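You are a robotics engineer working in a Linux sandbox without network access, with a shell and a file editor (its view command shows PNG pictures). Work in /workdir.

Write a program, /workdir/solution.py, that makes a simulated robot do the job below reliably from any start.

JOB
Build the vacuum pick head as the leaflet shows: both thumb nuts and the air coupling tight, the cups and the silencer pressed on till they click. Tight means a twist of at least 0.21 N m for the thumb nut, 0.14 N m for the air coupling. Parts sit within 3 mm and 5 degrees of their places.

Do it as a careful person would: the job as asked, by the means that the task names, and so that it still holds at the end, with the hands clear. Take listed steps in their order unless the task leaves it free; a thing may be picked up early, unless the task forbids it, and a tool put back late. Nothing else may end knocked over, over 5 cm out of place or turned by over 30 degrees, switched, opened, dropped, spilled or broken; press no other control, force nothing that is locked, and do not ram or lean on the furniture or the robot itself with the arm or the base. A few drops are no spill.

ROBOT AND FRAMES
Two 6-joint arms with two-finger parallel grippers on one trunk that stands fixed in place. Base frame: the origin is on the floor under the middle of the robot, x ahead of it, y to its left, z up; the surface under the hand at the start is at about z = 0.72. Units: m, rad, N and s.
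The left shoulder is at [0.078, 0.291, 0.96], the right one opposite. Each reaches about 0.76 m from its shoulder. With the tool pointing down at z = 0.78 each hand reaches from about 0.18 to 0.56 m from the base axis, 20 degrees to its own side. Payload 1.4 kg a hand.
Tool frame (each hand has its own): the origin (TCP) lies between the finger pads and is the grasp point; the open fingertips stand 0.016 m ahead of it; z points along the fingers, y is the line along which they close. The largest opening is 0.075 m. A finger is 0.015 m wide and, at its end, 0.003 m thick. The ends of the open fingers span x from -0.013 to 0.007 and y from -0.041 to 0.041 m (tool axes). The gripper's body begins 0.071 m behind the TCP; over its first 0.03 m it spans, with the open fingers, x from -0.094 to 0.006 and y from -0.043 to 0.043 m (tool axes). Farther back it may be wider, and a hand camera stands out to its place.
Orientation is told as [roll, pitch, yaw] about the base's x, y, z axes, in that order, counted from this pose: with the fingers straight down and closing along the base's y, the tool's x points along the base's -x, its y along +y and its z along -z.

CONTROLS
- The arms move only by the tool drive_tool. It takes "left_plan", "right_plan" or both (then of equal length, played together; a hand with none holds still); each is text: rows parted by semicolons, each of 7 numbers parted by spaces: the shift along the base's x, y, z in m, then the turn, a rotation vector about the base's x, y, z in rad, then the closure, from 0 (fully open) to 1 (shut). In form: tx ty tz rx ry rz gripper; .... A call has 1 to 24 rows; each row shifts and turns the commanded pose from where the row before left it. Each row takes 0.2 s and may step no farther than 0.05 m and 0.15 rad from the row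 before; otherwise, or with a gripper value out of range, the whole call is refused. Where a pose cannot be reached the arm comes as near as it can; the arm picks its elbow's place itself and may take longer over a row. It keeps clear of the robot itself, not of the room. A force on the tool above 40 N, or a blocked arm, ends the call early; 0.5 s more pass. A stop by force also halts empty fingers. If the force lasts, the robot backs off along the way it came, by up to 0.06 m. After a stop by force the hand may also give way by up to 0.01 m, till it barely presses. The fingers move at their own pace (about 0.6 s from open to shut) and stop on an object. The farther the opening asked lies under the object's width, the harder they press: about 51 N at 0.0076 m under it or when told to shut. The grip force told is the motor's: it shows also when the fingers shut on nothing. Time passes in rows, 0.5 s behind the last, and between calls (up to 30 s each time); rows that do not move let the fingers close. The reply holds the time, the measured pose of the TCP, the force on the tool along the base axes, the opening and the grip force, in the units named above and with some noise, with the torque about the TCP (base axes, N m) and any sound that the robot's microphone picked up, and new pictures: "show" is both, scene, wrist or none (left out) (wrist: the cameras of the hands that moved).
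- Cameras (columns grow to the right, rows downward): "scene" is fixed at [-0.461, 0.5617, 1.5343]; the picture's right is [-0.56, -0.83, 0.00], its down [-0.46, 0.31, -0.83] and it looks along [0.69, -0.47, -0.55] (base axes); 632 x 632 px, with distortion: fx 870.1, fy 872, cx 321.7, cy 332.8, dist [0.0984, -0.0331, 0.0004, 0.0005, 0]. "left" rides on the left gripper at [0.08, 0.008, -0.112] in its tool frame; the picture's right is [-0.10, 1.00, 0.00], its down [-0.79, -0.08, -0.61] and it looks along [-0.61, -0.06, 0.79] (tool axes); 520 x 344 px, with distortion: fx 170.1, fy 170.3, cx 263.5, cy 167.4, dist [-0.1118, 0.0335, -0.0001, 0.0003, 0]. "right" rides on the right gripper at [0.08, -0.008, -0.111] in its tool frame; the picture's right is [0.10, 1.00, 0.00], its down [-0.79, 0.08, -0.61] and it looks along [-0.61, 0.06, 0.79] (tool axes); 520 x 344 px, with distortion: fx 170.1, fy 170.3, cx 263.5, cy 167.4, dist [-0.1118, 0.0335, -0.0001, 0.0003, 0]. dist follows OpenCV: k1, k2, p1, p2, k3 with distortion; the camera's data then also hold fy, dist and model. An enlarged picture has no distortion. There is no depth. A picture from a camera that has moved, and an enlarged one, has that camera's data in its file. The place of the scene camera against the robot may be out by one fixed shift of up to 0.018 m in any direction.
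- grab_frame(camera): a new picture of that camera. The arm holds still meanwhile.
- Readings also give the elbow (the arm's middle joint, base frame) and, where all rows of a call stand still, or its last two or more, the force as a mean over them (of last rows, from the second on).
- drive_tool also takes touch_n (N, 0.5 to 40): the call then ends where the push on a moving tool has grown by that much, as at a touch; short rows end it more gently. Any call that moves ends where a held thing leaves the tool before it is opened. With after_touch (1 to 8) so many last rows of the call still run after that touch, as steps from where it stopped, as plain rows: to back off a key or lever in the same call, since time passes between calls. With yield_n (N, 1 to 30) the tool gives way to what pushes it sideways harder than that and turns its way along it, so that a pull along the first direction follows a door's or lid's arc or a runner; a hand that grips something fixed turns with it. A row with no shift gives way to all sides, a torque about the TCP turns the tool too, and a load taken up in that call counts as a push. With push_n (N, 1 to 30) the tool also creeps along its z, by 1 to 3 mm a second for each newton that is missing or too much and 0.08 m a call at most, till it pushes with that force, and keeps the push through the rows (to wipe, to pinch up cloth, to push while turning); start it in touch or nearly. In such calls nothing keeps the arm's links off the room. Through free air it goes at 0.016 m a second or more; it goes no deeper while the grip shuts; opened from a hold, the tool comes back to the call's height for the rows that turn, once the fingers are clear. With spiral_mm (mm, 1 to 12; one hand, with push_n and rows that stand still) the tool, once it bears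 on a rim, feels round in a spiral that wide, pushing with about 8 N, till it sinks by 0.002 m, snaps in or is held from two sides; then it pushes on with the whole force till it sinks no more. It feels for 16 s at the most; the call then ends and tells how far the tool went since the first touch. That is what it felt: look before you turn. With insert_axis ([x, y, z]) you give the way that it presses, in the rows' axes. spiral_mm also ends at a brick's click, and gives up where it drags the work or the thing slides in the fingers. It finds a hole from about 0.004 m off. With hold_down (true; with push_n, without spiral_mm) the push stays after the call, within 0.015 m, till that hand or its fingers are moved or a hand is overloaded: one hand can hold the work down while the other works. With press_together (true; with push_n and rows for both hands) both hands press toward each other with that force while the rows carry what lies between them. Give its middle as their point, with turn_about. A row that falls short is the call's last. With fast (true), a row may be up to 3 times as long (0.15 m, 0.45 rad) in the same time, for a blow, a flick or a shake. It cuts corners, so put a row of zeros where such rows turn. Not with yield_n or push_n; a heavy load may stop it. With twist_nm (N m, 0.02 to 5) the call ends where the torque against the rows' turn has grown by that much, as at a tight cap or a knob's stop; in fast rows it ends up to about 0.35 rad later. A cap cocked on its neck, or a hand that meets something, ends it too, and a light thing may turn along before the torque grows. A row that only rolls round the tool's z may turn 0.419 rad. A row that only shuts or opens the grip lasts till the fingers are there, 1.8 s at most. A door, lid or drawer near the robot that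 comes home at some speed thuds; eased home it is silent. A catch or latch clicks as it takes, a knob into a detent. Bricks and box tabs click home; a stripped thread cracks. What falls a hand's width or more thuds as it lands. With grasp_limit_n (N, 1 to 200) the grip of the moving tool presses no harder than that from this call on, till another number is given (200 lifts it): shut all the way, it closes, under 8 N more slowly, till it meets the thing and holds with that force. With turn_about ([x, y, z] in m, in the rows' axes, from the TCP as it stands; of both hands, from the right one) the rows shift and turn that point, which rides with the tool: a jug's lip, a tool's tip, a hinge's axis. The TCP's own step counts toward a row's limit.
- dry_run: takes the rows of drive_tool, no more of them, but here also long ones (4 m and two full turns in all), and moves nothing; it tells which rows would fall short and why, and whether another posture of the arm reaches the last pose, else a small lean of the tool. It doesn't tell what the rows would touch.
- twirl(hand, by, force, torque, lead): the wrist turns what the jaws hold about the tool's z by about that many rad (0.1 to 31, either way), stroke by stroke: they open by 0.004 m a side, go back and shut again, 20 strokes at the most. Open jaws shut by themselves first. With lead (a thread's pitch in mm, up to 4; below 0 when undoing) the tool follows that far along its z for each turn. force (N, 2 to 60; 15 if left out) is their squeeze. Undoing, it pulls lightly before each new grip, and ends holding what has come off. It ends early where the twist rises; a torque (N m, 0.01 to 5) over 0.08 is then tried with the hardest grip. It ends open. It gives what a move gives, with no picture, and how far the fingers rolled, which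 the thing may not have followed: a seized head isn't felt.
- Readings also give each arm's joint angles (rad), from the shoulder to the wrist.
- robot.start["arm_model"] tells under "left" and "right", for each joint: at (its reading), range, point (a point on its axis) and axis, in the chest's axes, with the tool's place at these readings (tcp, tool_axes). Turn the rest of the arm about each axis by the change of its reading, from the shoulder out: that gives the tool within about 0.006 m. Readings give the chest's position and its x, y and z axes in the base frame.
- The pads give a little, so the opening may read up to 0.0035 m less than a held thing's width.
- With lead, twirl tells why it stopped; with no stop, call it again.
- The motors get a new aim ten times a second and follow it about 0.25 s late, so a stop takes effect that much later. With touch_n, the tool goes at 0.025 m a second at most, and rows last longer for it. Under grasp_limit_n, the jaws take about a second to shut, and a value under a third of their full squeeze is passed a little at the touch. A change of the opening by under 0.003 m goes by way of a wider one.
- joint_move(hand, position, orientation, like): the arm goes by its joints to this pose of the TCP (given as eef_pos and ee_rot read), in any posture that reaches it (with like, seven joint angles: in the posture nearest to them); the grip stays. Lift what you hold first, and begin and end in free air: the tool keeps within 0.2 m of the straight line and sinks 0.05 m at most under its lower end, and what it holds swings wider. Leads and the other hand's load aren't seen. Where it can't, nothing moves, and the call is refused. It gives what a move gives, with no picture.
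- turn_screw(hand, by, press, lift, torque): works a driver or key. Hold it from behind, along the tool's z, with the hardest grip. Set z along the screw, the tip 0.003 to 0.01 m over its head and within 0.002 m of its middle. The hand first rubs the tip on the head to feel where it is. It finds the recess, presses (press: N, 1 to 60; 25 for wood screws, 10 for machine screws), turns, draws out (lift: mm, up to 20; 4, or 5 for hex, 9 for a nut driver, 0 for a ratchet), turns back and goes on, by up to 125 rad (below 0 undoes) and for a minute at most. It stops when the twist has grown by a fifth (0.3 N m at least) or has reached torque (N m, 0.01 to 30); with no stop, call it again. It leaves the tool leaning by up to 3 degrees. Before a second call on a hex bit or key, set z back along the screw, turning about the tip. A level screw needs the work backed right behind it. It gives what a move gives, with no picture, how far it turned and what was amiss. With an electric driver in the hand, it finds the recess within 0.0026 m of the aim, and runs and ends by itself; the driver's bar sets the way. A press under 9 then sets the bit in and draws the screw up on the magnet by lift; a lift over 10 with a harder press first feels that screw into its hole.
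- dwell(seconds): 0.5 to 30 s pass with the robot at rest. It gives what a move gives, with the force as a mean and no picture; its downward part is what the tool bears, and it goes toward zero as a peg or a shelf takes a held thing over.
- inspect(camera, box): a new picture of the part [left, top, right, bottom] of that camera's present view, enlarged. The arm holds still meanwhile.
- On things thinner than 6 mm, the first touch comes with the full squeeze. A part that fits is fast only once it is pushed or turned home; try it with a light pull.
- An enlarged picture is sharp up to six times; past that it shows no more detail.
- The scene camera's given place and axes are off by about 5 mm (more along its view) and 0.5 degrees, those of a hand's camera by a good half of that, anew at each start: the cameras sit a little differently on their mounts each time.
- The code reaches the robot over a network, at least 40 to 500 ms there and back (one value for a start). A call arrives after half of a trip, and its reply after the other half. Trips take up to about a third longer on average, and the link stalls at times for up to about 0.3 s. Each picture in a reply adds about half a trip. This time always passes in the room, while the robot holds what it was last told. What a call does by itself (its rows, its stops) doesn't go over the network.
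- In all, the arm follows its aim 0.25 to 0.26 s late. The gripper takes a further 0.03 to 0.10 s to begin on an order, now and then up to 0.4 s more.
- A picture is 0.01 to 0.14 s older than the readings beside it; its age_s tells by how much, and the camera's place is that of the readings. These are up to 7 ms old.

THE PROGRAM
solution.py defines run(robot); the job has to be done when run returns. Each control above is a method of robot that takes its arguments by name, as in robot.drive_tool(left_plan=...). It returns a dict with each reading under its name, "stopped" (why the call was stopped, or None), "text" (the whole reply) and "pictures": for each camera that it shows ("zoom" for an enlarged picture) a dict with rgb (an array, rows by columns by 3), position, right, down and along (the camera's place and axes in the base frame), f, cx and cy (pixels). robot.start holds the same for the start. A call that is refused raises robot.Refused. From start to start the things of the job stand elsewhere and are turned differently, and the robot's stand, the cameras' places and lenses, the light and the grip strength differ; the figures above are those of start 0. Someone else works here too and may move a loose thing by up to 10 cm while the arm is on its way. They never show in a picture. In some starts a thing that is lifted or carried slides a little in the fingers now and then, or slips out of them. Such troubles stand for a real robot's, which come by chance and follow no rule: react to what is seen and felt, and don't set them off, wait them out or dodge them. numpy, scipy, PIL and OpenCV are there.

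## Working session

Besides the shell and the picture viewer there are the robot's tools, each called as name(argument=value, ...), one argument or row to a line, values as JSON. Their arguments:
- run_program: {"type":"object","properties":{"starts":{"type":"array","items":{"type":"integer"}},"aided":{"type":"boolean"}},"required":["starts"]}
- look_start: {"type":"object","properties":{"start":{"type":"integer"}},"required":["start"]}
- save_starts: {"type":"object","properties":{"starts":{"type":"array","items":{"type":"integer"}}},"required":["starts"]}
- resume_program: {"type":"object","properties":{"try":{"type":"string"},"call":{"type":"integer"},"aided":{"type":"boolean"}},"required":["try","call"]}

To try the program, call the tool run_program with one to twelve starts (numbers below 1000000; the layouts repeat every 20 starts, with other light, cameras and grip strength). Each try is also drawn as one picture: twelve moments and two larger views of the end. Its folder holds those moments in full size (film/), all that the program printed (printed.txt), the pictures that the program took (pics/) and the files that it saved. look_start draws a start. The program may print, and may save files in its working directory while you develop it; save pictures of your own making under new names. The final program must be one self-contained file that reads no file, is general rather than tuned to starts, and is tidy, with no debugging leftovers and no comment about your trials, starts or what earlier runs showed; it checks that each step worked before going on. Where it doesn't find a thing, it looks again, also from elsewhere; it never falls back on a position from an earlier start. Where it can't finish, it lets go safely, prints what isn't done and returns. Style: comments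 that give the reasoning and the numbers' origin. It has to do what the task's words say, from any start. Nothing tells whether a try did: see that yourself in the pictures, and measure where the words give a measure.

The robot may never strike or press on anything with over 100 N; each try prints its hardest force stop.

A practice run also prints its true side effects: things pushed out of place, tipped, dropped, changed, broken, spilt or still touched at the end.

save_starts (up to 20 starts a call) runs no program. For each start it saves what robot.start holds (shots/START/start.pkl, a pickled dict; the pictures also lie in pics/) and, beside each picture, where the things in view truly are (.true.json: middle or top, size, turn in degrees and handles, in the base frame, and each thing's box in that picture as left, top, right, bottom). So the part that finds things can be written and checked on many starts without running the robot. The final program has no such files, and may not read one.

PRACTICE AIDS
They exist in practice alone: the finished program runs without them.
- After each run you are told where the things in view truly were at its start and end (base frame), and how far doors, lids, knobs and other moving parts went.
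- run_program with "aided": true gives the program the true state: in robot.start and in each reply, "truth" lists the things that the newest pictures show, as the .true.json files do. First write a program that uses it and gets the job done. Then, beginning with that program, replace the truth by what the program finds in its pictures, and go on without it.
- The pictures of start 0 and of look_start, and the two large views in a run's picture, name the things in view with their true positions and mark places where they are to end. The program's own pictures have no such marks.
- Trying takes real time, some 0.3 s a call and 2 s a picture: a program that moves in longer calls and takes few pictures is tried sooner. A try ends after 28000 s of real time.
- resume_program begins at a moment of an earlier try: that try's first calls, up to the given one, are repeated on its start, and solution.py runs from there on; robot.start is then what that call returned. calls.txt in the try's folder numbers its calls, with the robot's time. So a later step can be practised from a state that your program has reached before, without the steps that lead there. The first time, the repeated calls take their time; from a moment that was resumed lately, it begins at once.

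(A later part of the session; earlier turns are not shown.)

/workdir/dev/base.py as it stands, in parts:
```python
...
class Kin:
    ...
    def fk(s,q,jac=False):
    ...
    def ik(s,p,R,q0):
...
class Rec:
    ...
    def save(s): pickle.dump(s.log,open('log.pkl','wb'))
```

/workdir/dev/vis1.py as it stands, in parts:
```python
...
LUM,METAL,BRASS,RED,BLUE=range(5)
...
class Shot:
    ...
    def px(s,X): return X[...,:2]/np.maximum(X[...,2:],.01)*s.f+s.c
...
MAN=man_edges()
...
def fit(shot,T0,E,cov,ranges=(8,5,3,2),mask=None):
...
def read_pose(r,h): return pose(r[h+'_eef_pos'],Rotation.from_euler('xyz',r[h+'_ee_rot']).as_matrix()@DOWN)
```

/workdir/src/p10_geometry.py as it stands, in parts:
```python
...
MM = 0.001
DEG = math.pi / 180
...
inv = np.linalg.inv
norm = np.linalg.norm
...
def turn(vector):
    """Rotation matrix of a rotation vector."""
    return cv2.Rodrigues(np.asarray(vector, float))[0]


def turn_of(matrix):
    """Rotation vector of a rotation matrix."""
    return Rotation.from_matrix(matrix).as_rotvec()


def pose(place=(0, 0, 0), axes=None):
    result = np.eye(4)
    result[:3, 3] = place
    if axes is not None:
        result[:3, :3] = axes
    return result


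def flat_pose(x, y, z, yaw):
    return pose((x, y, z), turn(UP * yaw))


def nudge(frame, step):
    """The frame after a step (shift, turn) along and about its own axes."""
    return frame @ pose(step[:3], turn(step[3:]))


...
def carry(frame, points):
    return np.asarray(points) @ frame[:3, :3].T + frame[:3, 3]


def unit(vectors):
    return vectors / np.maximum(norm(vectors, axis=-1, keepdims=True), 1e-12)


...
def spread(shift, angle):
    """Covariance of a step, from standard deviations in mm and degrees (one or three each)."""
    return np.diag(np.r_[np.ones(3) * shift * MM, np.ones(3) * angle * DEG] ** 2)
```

```bash
cd /workdir/dev; cat > a4.py <<'E'
from vis1 import *
from base import Kin,J
from scipy.optimize import least_squares
np.set_printoptions(suppress=True,precision=2,linewidth=170)
out=pickle.load(open('cal.pkl','rb'))
# geometry: mean residual by feature, in mm
R={}
for st,(S,TM,D) in out.items():
    for d in D:
        sh=Shot(d['pic'],d['tint']);f=fit(sh,d['T'],MAN,spread(10,5),ranges=(3,2),mask=d['mask'])
        X=carry(f['T'],MAN[:,:3]);sc=norm(sh.px(X+MAN[:,6:9]@f['T'][:3,:3].T*1e-4)-sh.px(X),axis=1)*10
        near=(MAN[:,6:9]@f['T'][:3,:3].T*unit(X)).sum(1)<0
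        idx=np.arange(len(MAN));names=np.where(idx<144,'hole',np.where(idx<168,'air',np.where(idx<186,'exh',np.where(idx<218,'ro',np.where(idx<250,'ri','o')))))
        for i in np.nonzero(f['good'])[0]:
            nm=names[i] if names[i]!='o' else 'o %d %d %d'%(MAN[i,6],MAN[i,7],round(1000*(MAN[i,:3]@MAN[i,6:9])))
            R.setdefault((nm,bool(near[i])),[]).append(f['r'][i]/sc[i])
for k in sorted(R): print(k,len(R[k]),'%.2f +- %.2f'%(np.mean(R[k]),np.std(R[k])))
E
python3 a4.py
cat > a5.py <<'E'
from vis1 import *
from base import Kin,J
from scipy.optimize import least_squares
np.set_printoptions(suppress=True,precision=2,linewidth=170)
out=pickle.load(open('cal.pkl','rb'))
def grav(K,q):
    p,R,Jc=K.fk(q,True);c=p+R@[-.044,0,-.13]
    t=Jc[2]+np.cross(Jc[3:].T,c-p)[:,2]
    return t
for st,(S,TM,D) in out.items():
  for h in('left','right'):
    K=Kin(S,h);DD=[d for d in D if d['h']==h and d['ng']>200]
    for d in DD:
        d['qm']=K.ik(d['read'][:3,3],d['read'][:3,:3],d['q'][J])[0];d['qc']=K.ik(d['cmd'][0],d['cmd'][1],d['q'][J])[0];d['g']=grav(K,d['qm'])
        d['he']=inv(d['read'])@d['cam']
    he=DD[0]['he'].copy();he[:3,3]=np.mean([d['he'][:3,3] for d in DD],0);he[:3,:3]=Rotation.from_matrix([d['he'][:3,:3] for d in DD]).mean().as_matrix()
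    for model in('const','offs','offs+const','+sag','+back'):
        def res(x,show=False):
            r=[]
            for d in DD:
                dq=x[:6]*(model!='const')
                if model in('+sag','+back'): dq=dq+x[21:27]*d['g']
                if model=='+back': dq=dq+x[27:33]*np.tanh((d['qc']-d['qm'])/.003)
                p,R=K.fk(d['qm']+dq);H=pose(p,R)
                if model!='offs': H=pose(p+x[15:18],turn(x[18:21])@R)
                C=nudge(H@he,x[6:12]);Ct=TM@flat_pose(x[12],x[13],0,x[14])@inv(d['T'])
                A=C@inv(he);B=Ct@inv(he)
                r.append(np.r_[(B[:3,3]-A[:3,3])*1e3,turn_of(B[:3,:3]@A[:3,:3].T)/DEG*3])
            if show: return np.array(r)
            return np.r_[np.ravel(r),x[:6]/.1,x[6:9]/.006,x[9:12]/.01,x[12:14]/.0006,x[14]/.01,x[15:18]/.05,x[18:21]/.1,x[21:27]/.2,x[27:]/.02]
        x=least_squares(res,np.zeros(33),x_scale=.01,max_nfev=8).x
        r=res(x,True);print(st,h,'%-10s'%model,'pos',r[:,:3].std(0),'rot',r[:,3:].std(0)/3, end=' ')
        if model=='offs': print('dq',x[:6]/DEG,'he',x[6:9]*1e3,x[9:12]/DEG)
        elif model=='+back': print('sag',x[21:27]/DEG,'bl',x[27:]/DEG)
        elif model=='offs+const': print('dq',x[:6]/DEG,'c',x[15:18]*1e3,x[18:21]/DEG)
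        else: print()
E
python3 a5.py
```

```text
(np.str_('air'), False) 2067 -0.25 +- 0.22
(np.str_('air'), True) 1955 -0.12 +- 0.19
(np.str_('exh'), False) 1567 -0.22 +- 0.22
(np.str_('exh'), True) 1525 -0.13 +- 0.17
(np.str_('hole'), False) 13105 -0.25 +- 0.19
(np.str_('hole'), True) 12583 -0.16 +- 0.14
('o -1 0 142', False) 827 0.00 +- 0.19
('o -1 0 142', True) 288 0.03 +- 0.07
('o -1 0 54', False) 1435 -0.06 +- 0.14
('o -1 0 54', True) 1216 -0.03 +- 0.09
('o 0 -1 20', False) 2869 0.05 +- 0.12
('o 0 -1 20', True) 4882 0.01 +- 0.09
('o 0 -1 72', False) 3077 -0.07 +- 0.11
('o 0 -1 72', True) 2127 -0.02 +- 0.07
('o 0 1 20', False) 10990 0.03 +- 0.09
('o 0 1 20', True) 3943 0.02 +- 0.08
('o 1 0 142', False) 899 0.03 +- 0.22
('o 1 0 142', True) 289 -0.01 +- 0.05
('o 1 0 54', False) 1626 -0.06 +- 0.12
('o 1 0 54', True) 1099 0.00 +- 0.09
(np.str_('ri'), False) 2900 -0.08 +- 0.21
(np.str_('ri'), True) 2315 -0.21 +- 0.26
(np.str_('ro'), False) 2796 0.17 +- 0.27
(np.str_('ro'), True) 2432 -0.06 +- 0.14
2 left const      pos [0.55 0.77 0.66] rot [0.15 0.13 0.13] 
2 left offs       pos [0.49 0.8  0.57] rot [0.17 0.12 0.14] dq [-0.04  0.07  0.53 -0.61  0.02  0.5 ] he [ 2.8   1.03 -4.16] [ 0.07  0.09 -0.  ]
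2 left offs+const pos [0.54 0.68 0.36] rot [0.12 0.09 0.11] dq [-0.67  0.82  0.14 -0.22 -0.89  0.78] c [-0.68 -2.52  3.7 ] [ 0.3  -1.29 -0.21]
2 left +sag       pos [0.49 0.62 0.32] rot [0.11 0.08 0.11] 
2 left +back      pos [0.34 0.44 0.29] rot [0.12 0.1  0.08] sag [ 0.   -1.77  2.09 -5.91 -2.42  0.  ] bl [-0.13  0.01  0.15  0.02 -0.15  0.01]
2 right const      pos [0.87 1.82 1.4 ] rot [0.42 0.16 0.12] 
2 right offs       pos [0.98 1.45 0.61] rot [0.22 0.15 0.12] dq [-0.61  1.63 -1.38  1.52  0.03 -4.25] he [-0.56  2.38 -2.31] [ 0.05 -0.22 -0.21]
2 right offs+const pos [0.73 0.65 0.55] rot [0.15 0.14 0.12] dq [-0.02  0.9   0.35  1.85 -0.82 -3.28] c [13.37  1.    4.2 ] [ 0.04 -1.57  0.33]
2 right +sag       pos [0.58 0.63 0.42] rot [0.14 0.12 0.11] 
2 right +back      pos [0.52 0.36 0.36] rot [0.14 0.11 0.08] sag [ 0.   -2.86  2.79 -7.62 -2.58  0.  ] bl [-0.19 -0.01 -0.04 -0.05 -0.03  0.  ]
13 left const      pos [0.57 1.01 0.8 ] rot [0.27 0.24 0.28] 
13 left offs       pos [0.71 0.64 0.77] rot [0.26 0.16 0.15] dq [ 0.9  -0.42  0.97 -1.68  2.09  3.86] he [-2.86 -1.86 -1.29] [-0.01  0.45  0.37]
13 left offs+const pos [0.54 0.62 0.5 ] rot [0.19 0.14 0.15] dq [ 0.48  0.6  -0.27 -0.97  1.59  3.46] c [-3.67  0.54  1.06] [ 0.   -0.96  0.23]
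13 left +sag       pos [0.56 0.62 0.51] rot [0.16 0.12 0.15] 
13 left +back      pos [0.31 0.4  0.5 ] rot [0.16 0.12 0.1 ] sag [-0.   -0.18  0.82 -4.91 -5.66  0.  ] bl [-0.16  0.01  0.02 -0.01 -0.07  0.03]
13 right const      pos [0.61 0.95 1.06] rot [0.1  0.15 0.1 ] 
13 right offs       pos [0.75 0.85 0.93] rot [0.15 0.11 0.14] dq [ 0.81 -0.51  1.27 -2.27  0.84 -1.79] he [ 0.49  1.39 -1.76] [-0.48 -0.19 -0.18]
13 right offs+const pos [0.79 0.69 0.49] rot [0.07 0.11 0.09] dq [ 0.13  0.73  0.02 -1.77  0.05 -1.82] c [-5.34  0.44  3.71] [-0.22 -1.04  0.17]
13 right +sag       pos [0.68 0.75 0.42] rot [0.06 0.1  0.09] 
13 right +back      pos [0.53 0.53 0.39] rot [0.08 0.11 0.07] sag [ 0.   -2.05 -0.28 -2.3  -1.93  0.  ] bl [-0.15 -0.02 -0.    0.   -0.1  -0.02]
5 left const      pos [0.63 1.51 1.66] rot [0.42 0.33 0.66] 
5 left offs       pos [0.65 0.81 0.52] rot [0.19 0.15 0.13] dq [-2.04  0.06  0.85  0.15 -4.28  0.24] he [-0.94  2.61 -0.37] [0.02 0.07 0.08]
5 left offs+const pos [0.62 0.71 0.4 ] rot [0.16 0.11 0.15] dq [-1.82  0.62  0.19  0.77 -4.88  0.56] c [2.04 3.37 0.49] [ 0.13 -0.85 -0.44]
5 left +sag       pos [0.58 0.72 0.34] rot [0.11 0.06 0.14] 
5 left +back      pos [0.42 0.55 0.29] rot [0.09 0.07 0.11] sag [-0.   -2.17  0.   -7.82 -4.03  0.  ] bl [-0.11 -0.03 -0.03  0.01 -0.13 -0.06]
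5 right const      pos [0.46 1.03 0.71] rot [0.13 0.11 0.12] 
5 right offs       pos [0.46 0.98 0.45] rot [0.1  0.13 0.12] dq [-0.22  0.56 -0.1  -0.03 -0.08 -1.65] he [-2.43  1.77  1.72] [0.24 0.15 0.15]
5 right offs+const pos [0.46 0.7  0.46] rot [0.12 0.1  0.1 ] dq [-0.36  0.67  0.43 -0.06 -0.84 -1.09] c [3.4  0.97 3.86] [-0.31 -0.92  0.43]
5 right +sag       pos [0.43 0.64 0.4 ] rot [0.1  0.1  0.09] 
5 right +back      pos [0.34 0.54 0.3 ] rot [0.1  0.08 0.09] sag [-0.   -2.91  2.78 -5.66 -5.02  0.  ] bl [-0.12 -0.03  0.02  0.02 -0.1   0.  ]
16 left const      pos [0.63 1.57 1.31] rot [0.3  0.13 0.28] 
16 left offs       pos [0.86 1.15 0.49] rot [0.1  0.17 0.17] dq [-1.02  1.9  -1.92  2.31 -1.09 -3.3 ] he [-2.43  0.87 -8.13] [ 0.57 -0.04  0.07]
16 left offs+const pos [0.54 1.   0.38] rot [0.06 0.12 0.13] dq [-0.47  0.59 -0.21  2.38 -2.1  -2.28] c [10.65  2.51 -1.68] [ 0.7  -0.75 -0.74]
16 left +sag       pos [0.5  0.99 0.34] rot [0.06 0.08 0.13] 
16 left +back      pos [0.36 0.65 0.29] rot [0.06 0.07 0.08] sag [-0.   -3.    2.86 -7.07 -3.75 -0.  ] bl [-0.21 -0.03 -0.02 -0.02 -0.06  0.01]
16 right const      pos [0.55 0.96 0.81] rot [0.14 0.23 0.32] 
16 right offs       pos [0.65 0.82 0.63] rot [0.1  0.13 0.12] dq [-0.87 -0.14  0.84 -0.57 -1.83  1.88] he [ 0.48 -2.32 -5.46] [-0.13 -0.31 -0.23]
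16 right offs+const pos [0.58 0.73 0.41] rot [0.08 0.11 0.11] dq [-1.13  0.68 -0.21 -0.01 -2.3   2.  ] c [-2.93 -0.7   0.54] [-0.16 -0.69  0.19]
16 right +sag       pos [0.52 0.76 0.36] rot [0.06 0.09 0.11] 
16 right +back      pos [0.42 0.55 0.34] rot [0.05 0.09 0.09] sag [-0.   -1.44 -0.94 -2.79 -3.79 -0.  ] bl [-0.19 -0.03 -0.01 -0.01 -0.03 -0.06]
```

```bash
cd /workdir/dev; cat > a6.py <<'E'
from vis1 import *
from scipy.optimize import least_squares
np.set_printoptions(suppress=True,precision=2,linewidth=170)
S=[]
for st in (2,13,5,16):
    L=pickle.load(open(f'../runs/006_start{st}/log.pkl','rb'))
    for n,k,r in L[1:]:
        if n!='inspect': last=r
        elif r['tag']=='finger':
            h=k['camera'];sh=Shot(r['pictures']['zoom'],(1,.92,.78));S.append((st,h,last[h+'_gripper_width'],sh,inv(sh.cam)@read_pose(last,h)))
print([(s[1][0],s[2]) for s in S[:20]])
pickle.dump(S,open('fing.pkl','wb'))
ims=[]
for st,h,w,sh,T in S[0:4]+S[15:17]:
    im=cv2.resize((255*(sh.rgb/255.)**.6).astype(np.uint8),None,fx=1.3,fy=1.3,interpolation=cv2.INTER_CUBIC)
    for sg in(-1,1):
        P=np.array([[-50,0,-29],[-5,0,16],[7,0,16],[7,3,16],[7,12,-4],[7,30,-50]])*MM;P[:,1]=sg*(P[:,1]+w/2)
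        cv2.polylines(im,[np.int32(sh.px(carry(T,P))*1.3)],False,(0,255,0))
    ims.append(im)
Image.fromarray(np.vstack([np.hstack(ims[:3]),np.hstack(ims[3:])])).save('../view/o.png')
E
python3 a6.py
```

```text
[('r', 0.0751), ('r', 0.0382), ('r', 0.0119), ('r', 0.0002), ('r', 0.0749), ('l', 0.0749), ('l', 0.038), ('l', 0.0117), ('l', 0.0001), ('l', 0.0746), ('r', 0.0751), ('r', 0.0381), ('r', 0.0122), ('r', 0.0), ('r', 0.075), ('l', 0.0749), ('l', 0.0379), ('l', 0.0118), ('l', 0.0), ('l', 0.075)]
```

View /workdir/view/o.png

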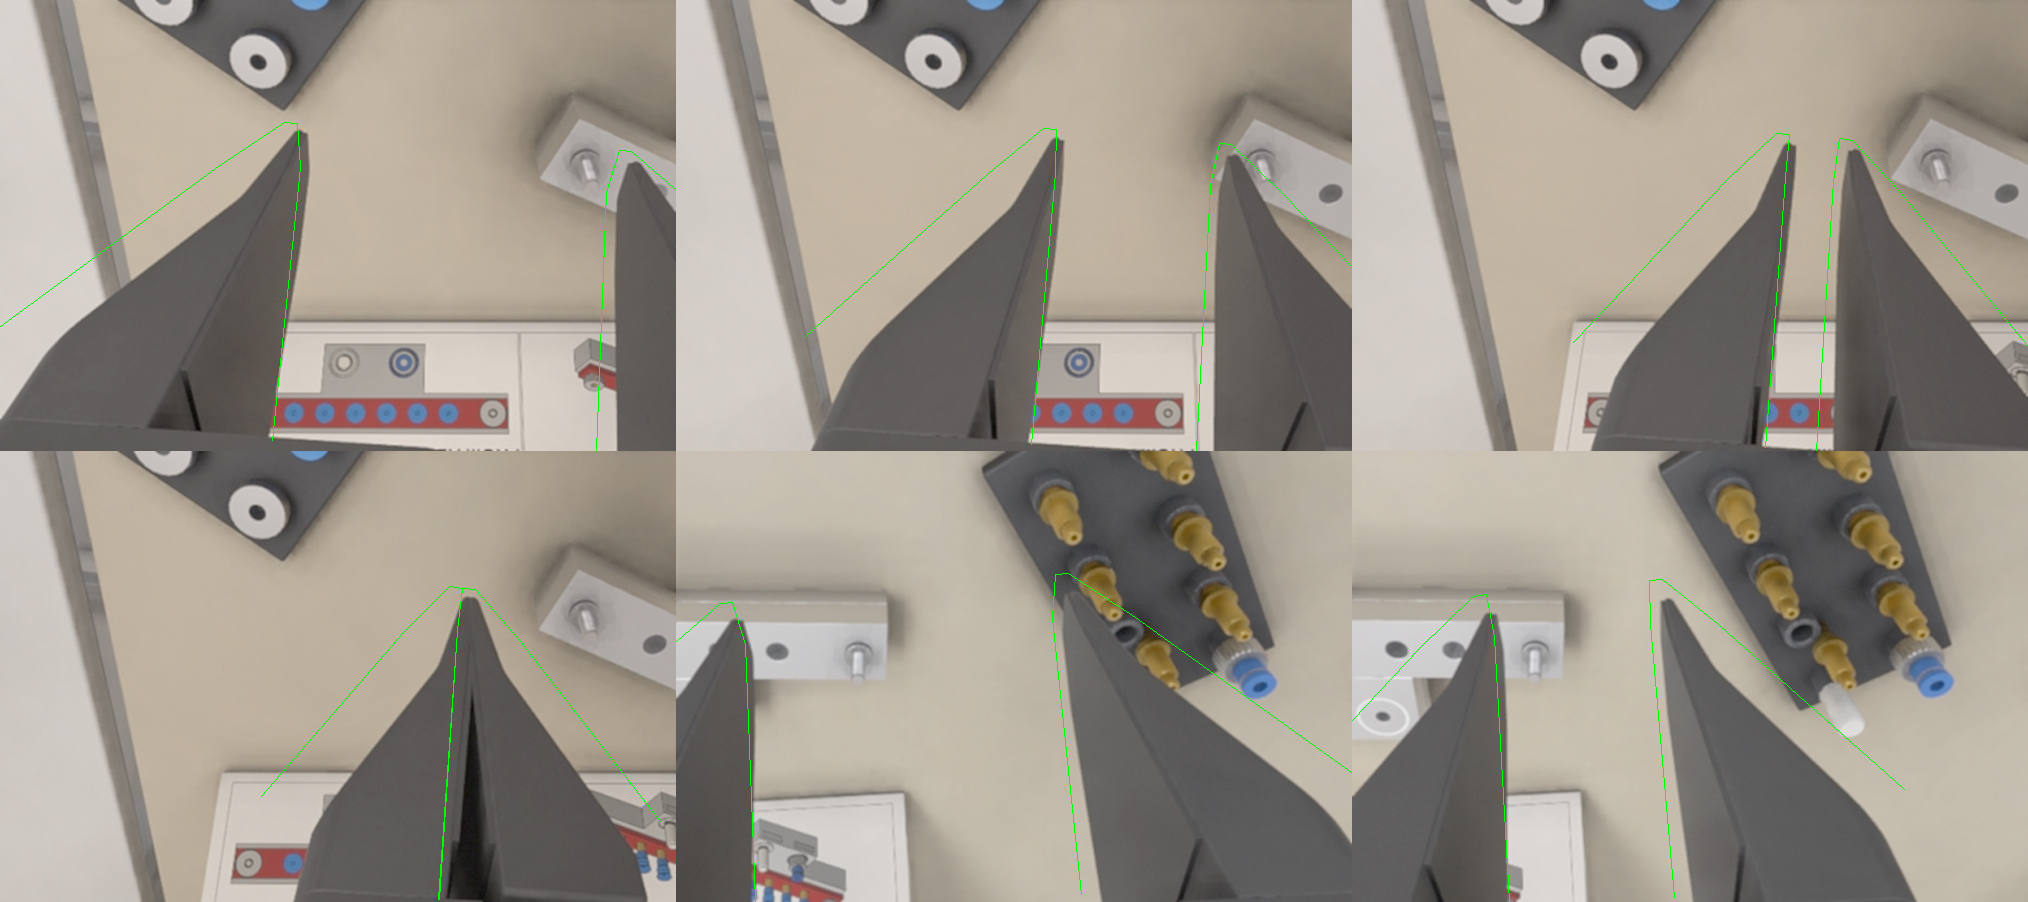

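```bash
cd /workdir/dev; cat > a7.py <<'E'
from vis1 import *
from scipy.optimize import least_squares
np.set_printoptions(suppress=True,precision=2,linewidth=170)
S=pickle.load(open('fing.pkl','rb'))
V0=np.array([[-45,1,-25],[-25,.5,-5],[-5,0,15],[6,0,15.],[6,2,15],[6,4.5,0],[6,9,-13],[6,14,-28]])
def proj(sh,T,V,w,sg):
    P=V*MM;P[:,1]=sg*(P[:,1]+w/2);return sh.px(carry(T,P))
def dist(Q,U):
    a=U[:-1];d=U[1:]-a;t=np.clip(((Q[:,None]-a)*d).sum(2)/(d*d).sum(1),0,1);e=Q[:,None]-a-t[...,None]*d
    D=norm(e,axis=2);i=D.argmin(1);k=np.arange(len(Q))
    return D[k,i]*np.sign(e[k,i,0]*d[i,1]-e[k,i,1]*d[i,0]),i,t[k,i]
data=[]
for j,(st,h,w,sh,T) in enumerate(S):
    if w<.005: continue
    L=sh.ch[LUM];m=cv2.morphologyEx((L<.55).astype(np.uint8),cv2.MORPH_OPEN,np.ones((3,3)))
    n,lab=cv2.connectedComponents(m)
    u=proj(sh,T,np.array([[6,8,-35.]]),w,1 if h=='right' else -1)[0] if 0 else None
    keep=np.zeros_like(m)
    for sg in(-1,1):
        u=proj(sh,T,np.array([[0,3,-15.]]),w,sg)[0].astype(int);u=np.clip(u,0,[519,340])
        if lab[u[1],u[0]]: keep|=lab==lab[u[1],u[0]]
    C=np.vstack([c[:,0] for c in cv2.findContours(keep,cv2.RETR_EXTERNAL,cv2.CHAIN_APPROX_NONE)[0]])[::2].astype(float)
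    gx,gy=cv2.Sobel(L,-1,1,0),cv2.Sobel(L,-1,0,1);I=C.astype(int);n=unit(np.c_[gx[I[:,1],I[:,0]],gy[I[:,1],I[:,0]]])
    s=np.arange(-4,4.1,.25);P=C[:,None]+s[None,:,None]*n[:,None];V=map_coordinates(L,[P[...,1],P[...,0]],order=1,cval=np.nan)
    ok=np.isfinite(V).all(1)&(V[:,-1]>.75)&(V[:,0]<.45)&(C[:,1]<245);V=V[ok];fr=np.clip((V-V[:,:1])/(V[:,-1:]-V[:,:1]),0,1)
    Q=C[ok]+n[ok]*(4.125-fr.sum(1)*.25)[:,None]
    data.append((j//5,w,sh,T,Q))
def unpack(x): return V0+x[:24].reshape(8,3),x[24:].reshape(8,6)
def res(x,cut):
    V,E=unpack(x);r=[]
    for c,w,sh,T,Q in data:
        T2=inv(nudge(inv(T),np.r_[E[c,:3]*MM,E[c,3:]*DEG]))
        d=[dist(Q,proj(sh,T2,V,w,sg)) for sg in(-1,1)];k=np.abs(d[0][0])<np.abs(d[1][0]);e=np.where(k,d[0][0],d[1][0])
        r.append(e/np.sqrt(1+(e/cut)**2)*.3)
    return np.r_[np.concatenate(r),(x[:24].reshape(8,3)/[2,3,4]).ravel(),(E/[2,2,2,.2,.2,.2]).ravel()]
x=np.zeros(72)
for cut in(15,4,1,.5):
    x=least_squares(res,x,args=(cut,),max_nfev=10,diff_step=None).x
V,E=unpack(x);print(V);print(E,E.mean(0));r=res(x,1e3)[:-72]/.3;print(np.percentile(abs(r),[50,75,90]))
ims=[]
for c,w,sh,T,Q in [data[i] for i in(0,2,13,16)]:
    T2=inv(nudge(inv(T),np.r_[E[c,:3]*MM,E[c,3:]*DEG]))
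    im=cv2.resize((255*(sh.rgb/255.)**.6).astype(np.uint8),None,fx=3,fy=3,interpolation=cv2.INTER_CUBIC)
    for sg in(-1,1): cv2.polylines(im,[np.int32(proj(sh,T2,V,w,sg)*3+1)],False,(0,255,0))
    u=proj(sh,T2,V,w,-1)[3]*3;ims.append(im[int(u[1])-60:int(u[1])+440,max(0,int(u[0])-200):][:,:420])
Image.fromarray(np.hstack(ims)).save('../view/o.png')
E
python3 a7.py
```

```text
[[-44.91   2.28 -25.17]
 [-24.35   0.43  -4.67]
 [ -5.63  -0.13  14.26]
 [  5.65   0.09  14.67]
 [  5.75   2.68  14.68]
 [  5.7    5.32   0.27]
 [  5.34   7.81 -12.44]
 [  5.08  17.21 -34.27]]
[[-1.39 -0.21  0.57  0.04 -0.11 -0.13]
 [ 2.64  0.16 -2.37  0.    0.05 -0.05]
 [ 0.24  1.66  0.79 -0.05 -0.   -0.03]
 [-2.1  -2.01 -0.19  0.03  0.03 -0.01]
 [-2.39  0.2   4.54 -0.01 -0.01  0.04]
 [-0.78  1.79  1.39 -0.03  0.01 -0.03]
 [-0.89 -2.58 -2.1   0.03 -0.02 -0.  ]
 [-1.62 -2.11 -2.94  0.06 -0.07  0.02]] [-0.79 -0.39 -0.04  0.01 -0.02 -0.02]
[ 0.9  38.04 93.04]
```

View /workdir/view/o.png

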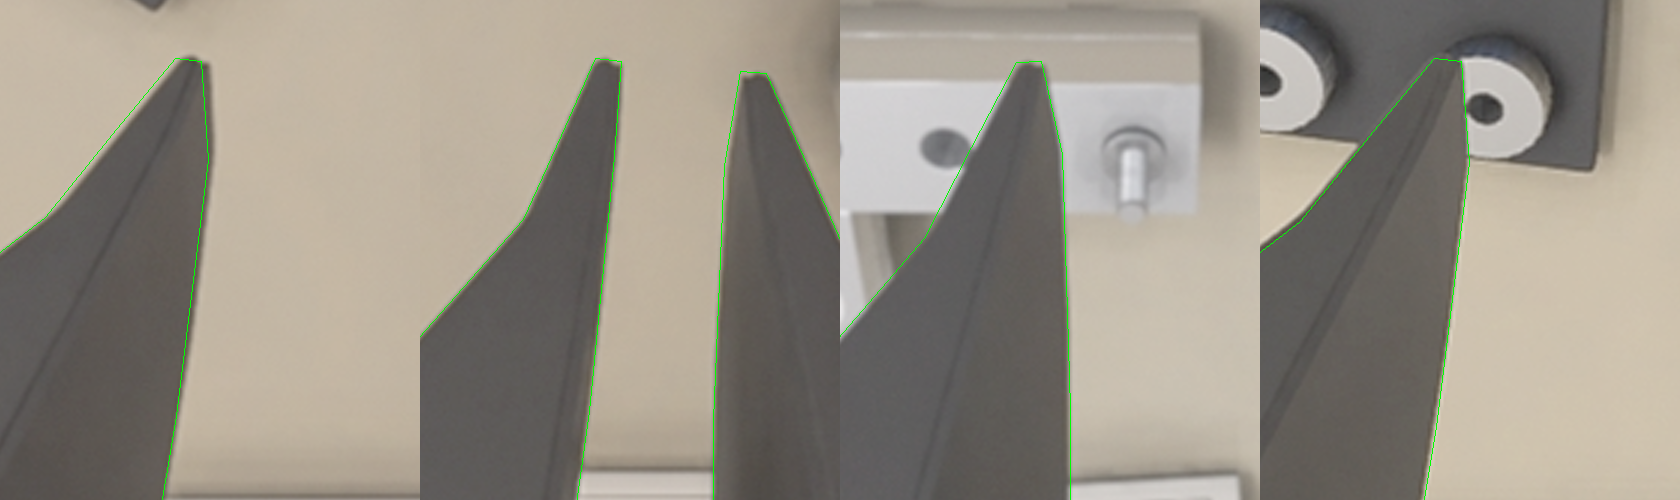

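```bash
cd /workdir/dev; python3 - <<'E'
s=open('a7.py').read()
s=s[:s.index('def unpack')]+'''
def unpack(x): return V0+x[:24].reshape(8,3),x[24:72].reshape(8,6),x[72:]
def res(x,cut,data):
    V,E,dw=unpack(x);r=[]
    for c,w,sh,T,Q in data:
        T2=inv(nudge(inv(T),np.r_[E[c,:3]*MM,E[c,3:]*DEG]));w=w+MM*dw[0 if w<.02 else 1 if w<.05 else 2]
        d=[dist(Q,proj(sh,T2,V,w,sg)) for sg in(-1,1)];k=np.abs(d[0][0])<np.abs(d[1][0]);e=np.where(k,d[0][0],-d[1][0])
        r.append(e)
    if cut is None: return r
    e=np.concatenate(r)
    return np.r_[e/(1+(e/cut)**2)**.3*.5,(x[:24].reshape(8,3)/[2,3,4]).ravel(),(E/[2,2,2,.2,.2,.2]).ravel(),dw/[1,1,.1]]
x=np.zeros(75);d=data
for cut in(15,5,2,1,1):
    r=res(x,None,data);d=[(c,w,sh,T,Q[np.abs(e)<cut*1.7]) for (c,w,sh,T,Q),e in zip(data,r)]
    x=least_squares(res,x,args=(cut/2,d),max_nfev=15,x_scale='jac').x
V,E,dw=unpack(x);print(V);print(E,E.mean(0),dw)
print([(len(e),round(float(np.median(e)),2),round(float(e.std()),2)) for e in res(x,None,d)])
'''
open('a7.py','w').write(s)
E
python3 a7.py
```

```text
[[-44.68   2.14 -26.04]
 [-21.7    0.32  -1.48]
 [ -6.04   0.01  15.05]
 [  4.85   0.17  15.42]
 [  5.35   2.73  15.49]
 [  5.22   5.52   0.39]
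 [  5.09   7.79 -11.93]
 [  5.03  18.84 -38.21]]
[[-1.11 -0.22  0.78  0.07 -0.25 -0.36]
 [ 2.57  0.27 -2.29  0.05  0.11 -0.13]
 [ 0.59  1.67  0.94 -0.12 -0.17 -0.11]
 [-2.63 -2.    0.22  0.05  0.23 -0.13]
 [-2.44  0.15  5.11 -0.03 -0.01  0.07]
 [-0.89  1.8   1.82 -0.02  0.07 -0.05]
 [-0.67 -2.41 -2.93 -0.04 -0.14 -0.1 ]
 [-1.55 -1.61 -4.03  0.18 -0.06  0.24]] [-0.77 -0.29 -0.05  0.02 -0.03 -0.07] [-0.05 -0.08  0.  ]
[(209, 0.2, 0.91), (223, -0.01, 0.28), (252, -0.06, 0.31), (208, -0.02, 0.48), (149, 0.31, 0.52), (124, 0.1, 0.36), (217, 0.12, 0.44), (154, -0.1, 0.4), (134, 0.8, 1.11), (121, -0.36, 0.37), (206, -0.28, 0.47), (139, -0.28, 0.35), (166, -0.12, 0.38), (209, 0.15, 0.34), (256, 0.27, 0.37), (169, -0.27, 0.32), (182, -0.39, 0.77), (238, -0.12, 0.57), (251, 0.05, 0.51), (199, 0.19, 0.38), (93, 0.3, 0.42), (156, -0.11, 0.28), (236, -0.08, 0.26), (92, -0.17, 0.4), (81, 0.33, 0.46), (141, -0.05, 0.47), (208, 0.13, 0.45), (82, -0.5, 0.74), (129, -0.47, 0.64), (124, 0.09, 0.41), (161, -0.07, 0.38), (128, 0.19, 0.25)]
```

```bash
cd /workdir/dev; cat > a8.py <<'E'
from base import *
np.set_printoptions(suppress=True,precision=2,linewidth=170)
for f in ['005_start9','006_start2','006_start13','006_start5']:
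    L=pickle.load(open(f'../runs/{f}/log.pkl','rb'))
    for h in('left','right'):
        K=Kin(L[0][2],h);A=[];B=[];G=[]
        for n,k,r in L[1:]:
            if n=='dwell' or (n=='drive_tool' and f[2]=='5' and h+'_plan' in k):
                qr=np.array(r[h+'_joint angles'])[J];c=r['cmd'][h]
                if n=='dwell' and abs(c[0][1])>.4: continue
                qc,_=K.ik(c[0],c[1],qr);p,R,Jc=K.fk(qr,True)
                A.append(qc-qr);B.append(-Jc.T@np.r_[r.get(h+'_mean force',r[h+'_force']),r[h+'_moment']])
        A=np.array(A);B=np.array(B)
        fit=[np.polyfit(A[:,i],B[:,i],1) for i in range(6)]
        print(f,h,'k',np.array([x[0] for x in fit]),'mean e',A.mean(0)*1e3,'sd e',A.std(0)*1e3,'corr',np.array([np.corrcoef(A[:,i],B[:,i])[0,1] for i in range(6)]))
E
python3 a8.py
```

```text
005_start9 left k [ 74.65 -83.92 134.85  35.71   8.84   5.84] mean e [-2.3   2.34  1.8  24.15 -5.12 -4.01] sd e [ 4.58  5.01 12.4  23.52  5.73  3.74] corr [ 0.8  -0.38  0.82  0.63  0.37  0.35]
005_start9 right k [  56.18 -111.14  179.53   60.6    11.81    8.46] mean e [  1.38   2.16  -1.93  21.8  -10.97  -5.01] sd e [ 6.44  8.29 11.21 20.63 11.03  5.8 ] corr [ 0.82 -0.77  0.86  0.81  0.79  0.66]
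006_start2 left k [ 13.83 -25.22  53.95 -30.89   3.4    4.02] mean e [ -1.81   7.   -15.27   9.73  -1.76   0.94] sd e [2.61 8.97 8.72 7.97 4.94 3.9 ] corr [ 0.29 -0.68  0.67 -0.44  0.34  0.21]
006_start2 right k [ 18.62 -15.76   7.29  -7.66   6.06  -4.55] mean e [-1.61  0.47 -7.98  3.75 -1.24  1.  ] sd e [1.82 6.71 9.21 7.76 3.67 2.79] corr [ 0.39 -0.38  0.11 -0.12  0.47 -0.17]
006_start13 left k [ 43.05 -14.88  41.72 -53.7    2.71   6.05] mean e [-0.5   1.85 -8.23  6.77  0.33  1.5 ] sd e [ 2.37 10.58  9.39  5.15  4.17  4.52] corr [ 0.62 -0.63  0.65 -0.56  0.19  0.42]
006_start13 right k [ 13.39 -20.69  45.45 -28.63   3.99   0.29] mean e [-2.31  1.59 -3.24  1.43 -2.   -0.64] sd e [2.86 7.03 6.69 5.74 4.25 4.54] corr [ 0.34 -0.55  0.49 -0.32  0.4   0.02]
006_start5 left k [ 22.85 -14.18   1.12   1.81   4.76   0.62] mean e [ 2.1  -7.75  9.1  -5.41 -0.    3.88] sd e [ 3.5   8.72 10.83  7.71  5.02  4.82] corr [ 0.54 -0.45  0.02  0.03  0.39  0.05]
006_start5 right k [ 18.42 -16.93  31.72 -17.15   1.14   7.86] mean e [-2.7  -3.79 -6.74  8.23 -1.76 -3.18] sd e [3.12 8.53 9.34 8.12 4.15 3.72] corr [ 0.48 -0.64  0.58 -0.33  0.09  0.44]
```

```bash
cd /workdir/dev; cat > a9.py <<'E'
from vis1 import *
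from base import Kin,J
from scipy.optimize import least_squares
np.set_printoptions(suppress=True,precision=2,linewidth=170)
out=pickle.load(open('cal.pkl','rb'))
def grav(K,q):
    p,R,Jc=K.fk(q,True);c=p+R@[-.044,0,-.13]
    return Jc[2]+np.cross(Jc[3:].T,c-p)[:,2]
Esc=np.array([[-1.11,-0.22,0.78],[2.57,0.27,-2.29],[0.59,1.67,0.94],[-2.63,-2.,0.22],[-2.44,0.15,5.11],[-0.89,1.8,1.82],[-0.67,-2.41,-2.93],[-1.55,-1.61,-4.03]])
sets=[];i=0
for st,(S,TM,D) in out.items():
  L=pickle.load(open(f'../runs/006_start{st}/log.pkl','rb'))
  for h in('right','left'):
    K=Kin(S,h);seq=[];Q=[];last=None
    for n,k,r in L[1:]:
        if n!='inspect':
            H=read_pose(r,h);Q.append(K.ik(H[:3,3],H[:3,:3],np.array(r[h+'_joint angles'])[J])[0])
        elif r['tag']=='zoom' and k['camera']==h: seq.append(len(Q)-1)
    DD=[d for d in D if d['h']==h]
    for d,j in zip(DD,seq):
        d['j']=j;d['qm']=Q[j];d['qc']=K.ik(d['cmd'][0],d['cmd'][1],d['q'][J])[0];d['g']=grav(K,d['qm']);d['he']=inv(d['read'])@d['cam']
        d['J']=K.fk(d['qm'],True)[2]
    DD=[d for d in DD if d['ng']>200]
    he=DD[0]['he'].copy();he[:3,3]=np.mean([d['he'][:3,3] for d in DD],0);he[:3,:3]=Rotation.from_matrix([d['he'][:3,:3] for d in DD]).mean().as_matrix()
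    he=nudge(he,np.r_[Esc[i]*MM,0,0,0]);i+=1
    sets.append((K,TM,DD,np.array(Q),he))
def play(Q,w):
    b=np.zeros(6);o=[b]
    for d in np.diff(Q,axis=0): b=np.clip(b+d,-w,w);o.append(b)
    return np.array(o)/w
for law,par in[('none',0),('tanh',.001),('tanh',.003),('tanh',.008),('play',.0003),('play',.001),('play',.003),('play',.006)]:
    # linear regression, shared sag/backlash/hand-eye offset
    rows=[];y=[];n=len(sets);P=18
    for si,(K,TM,DD,Q,he) in enumerate(sets):
        B=play(Q,par) if law=='play' else None
        def r0(d,x):
            p,R=K.fk(d['qm']+x[:6]);H=pose(p+x[6:9],R);H=nudge(H@he,np.r_[x[12:15]*0,x[9:12]])@inv(he);Bt=TM@flat_pose(x[12],x[13],0,x[14])@inv(d['T'])@inv(he)
            return np.r_[(Bt[:3,3]-H[:3,3])*1e3,turn_of(Bt[:3,:3]@H[:3,:3].T)/DEG*3]
        x0=least_squares(lambda x:np.r_[np.concatenate([r0(d,x) for d in DD]),x/([.05]*6+[.02]*3+[.005]*3+[.0005]*2+[.007])],np.zeros(15),x_scale=.01,max_nfev=4).x
        for d in DD:
            e=r0(d,x0);Jx=np.stack([(e-r0(d,x0+v))/1e-6 for v in np.eye(15)*1e-6],1)
            b=np.zeros(6) if law=='none' else np.tanh((d['qc']-d['qm'])/par) if law=='tanh' else B[d['j']]
            A=np.zeros((6,15*n+15));A[:,si*15:si*15+15]=Jx;A[:,-15:-9]=Jx[:,:6]*d['g'];A[:,-9:-3]=Jx[:,:6]*b;A[:3,-3:]=d['read'][:3,:3]*1e3
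            rows.append(A);y.append(e+Jx@x0)
    A=np.vstack(rows);y=np.concatenate(y);sg=np.array(([.05]*6+[.02]*3+[.005]*3+[.0005]*2+[.007])*n+[.2]*6+[.02]*6+[.003]*3)
    x=np.linalg.solve(A.T@A*4+np.diag(1/sg**2),A.T@y*4);r=(y-A@x).reshape(-1,6)
    print(law,par,'pos',r[:,:3].std(0),'rot',r[:,3:].std(0)/3,'sag',x[-15:-9]/DEG,'bl',x[-9:-3]*1e3,'tcp',x[-3:]*1e3)
X=x[:-15].reshape(n,15);print(X[:,:6]/DEG);print(X[:,6:9]*1e3)
E
python3 a9.py
```

```text
none 0 pos [0.55 0.83 0.44] rot [0.12 0.12 0.14] sag [  0.    -3.89   2.73  -8.4  -14.15  -0.07] bl [0. 0. 0. 0. 0. 0.] tcp [ 1.01 -0.12 -0.58]
tanh 0.001 pos [0.46 0.67 0.42] rot [0.12 0.11 0.12] sag [ 0.   -3.51  1.76 -7.77 -9.03 -0.09] bl [-1.67 -0.37 -0.26 -0.27 -0.97 -0.01] tcp [ 0.97 -0.15 -0.63]
tanh 0.003 pos [0.44 0.63 0.41] rot [0.12 0.11 0.12] sag [ 0.   -3.37  1.47 -7.43 -8.87 -0.11] bl [-2.63 -0.47 -0.37 -0.38 -1.29 -0.24] tcp [ 0.98 -0.15 -0.64]
tanh 0.008 pos [0.44 0.61 0.4 ] rot [0.13 0.11 0.12] sag [ 0.   -3.3   1.31 -7.21 -8.81 -0.11] bl [-5.03 -0.71 -0.67 -0.68 -2.31 -0.71] tcp [ 0.99 -0.15 -0.64]
play 0.0003 pos [0.52 0.79 0.43] rot [0.12 0.11 0.13] sag [  0.    -3.7    2.41  -8.25 -13.78  -0.08] bl [-0.79 -0.08  0.22  0.    0.14 -0.33] tcp [ 1.04 -0.12 -0.52]
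play 0.001 pos [0.4  0.61 0.42] rot [0.12 0.11 0.11] sag [  0.    -3.11   1.24  -7.4  -11.19  -0.1 ] bl [-2.04 -0.18  0.17 -0.12 -0.77 -0.58] tcp [ 1.   -0.16 -0.55]
play 0.003 pos [0.36 0.45 0.41] rot [0.12 0.11 0.11] sag [ 0.   -2.64  0.14 -6.48 -7.39 -0.11] bl [-2.3  -0.21  0.39 -0.12 -1.37 -0.65] tcp [ 0.98 -0.16 -0.65]
play 0.006 pos [0.45 0.58 0.41] rot [0.12 0.11 0.12] sag [ 0.   -2.63  0.14 -6.38 -7.27 -0.11] bl [-1.89 -0.12  0.48 -0.09 -1.33 -0.58] tcp [ 0.97 -0.1  -0.74]
[[ 0.15 -1.19  0.59  1.29  0.1  -3.39]
 [-0.63 -1.   -0.04 -0.17  0.07  0.32]
 [ 0.24 -1.26  0.15 -1.84  0.84 -2.15]
 [ 0.43 -1.13 -0.57 -0.79  2.21  3.68]
 [ 0.09 -1.32  0.8  -0.2  -0.04 -1.23]
 [-1.43 -1.03  0.11  0.69 -4.22  0.25]
 [-0.88 -1.21 -0.16  0.05 -1.78  2.43]
 [-0.05 -0.94 -0.19  2.32 -1.03 -2.59]]
[[10.42  0.5  -0.88]
 [-3.47 -3.26 -0.69]
 [-7.41  0.62 -0.55]
 [-5.89 -0.27 -2.75]
 [ 3.62 -0.25  1.16]
 [ 1.77  5.22 -1.1 ]
 [-3.31 -1.79 -2.04]
 [10.05  3.2  -1.66]]
```

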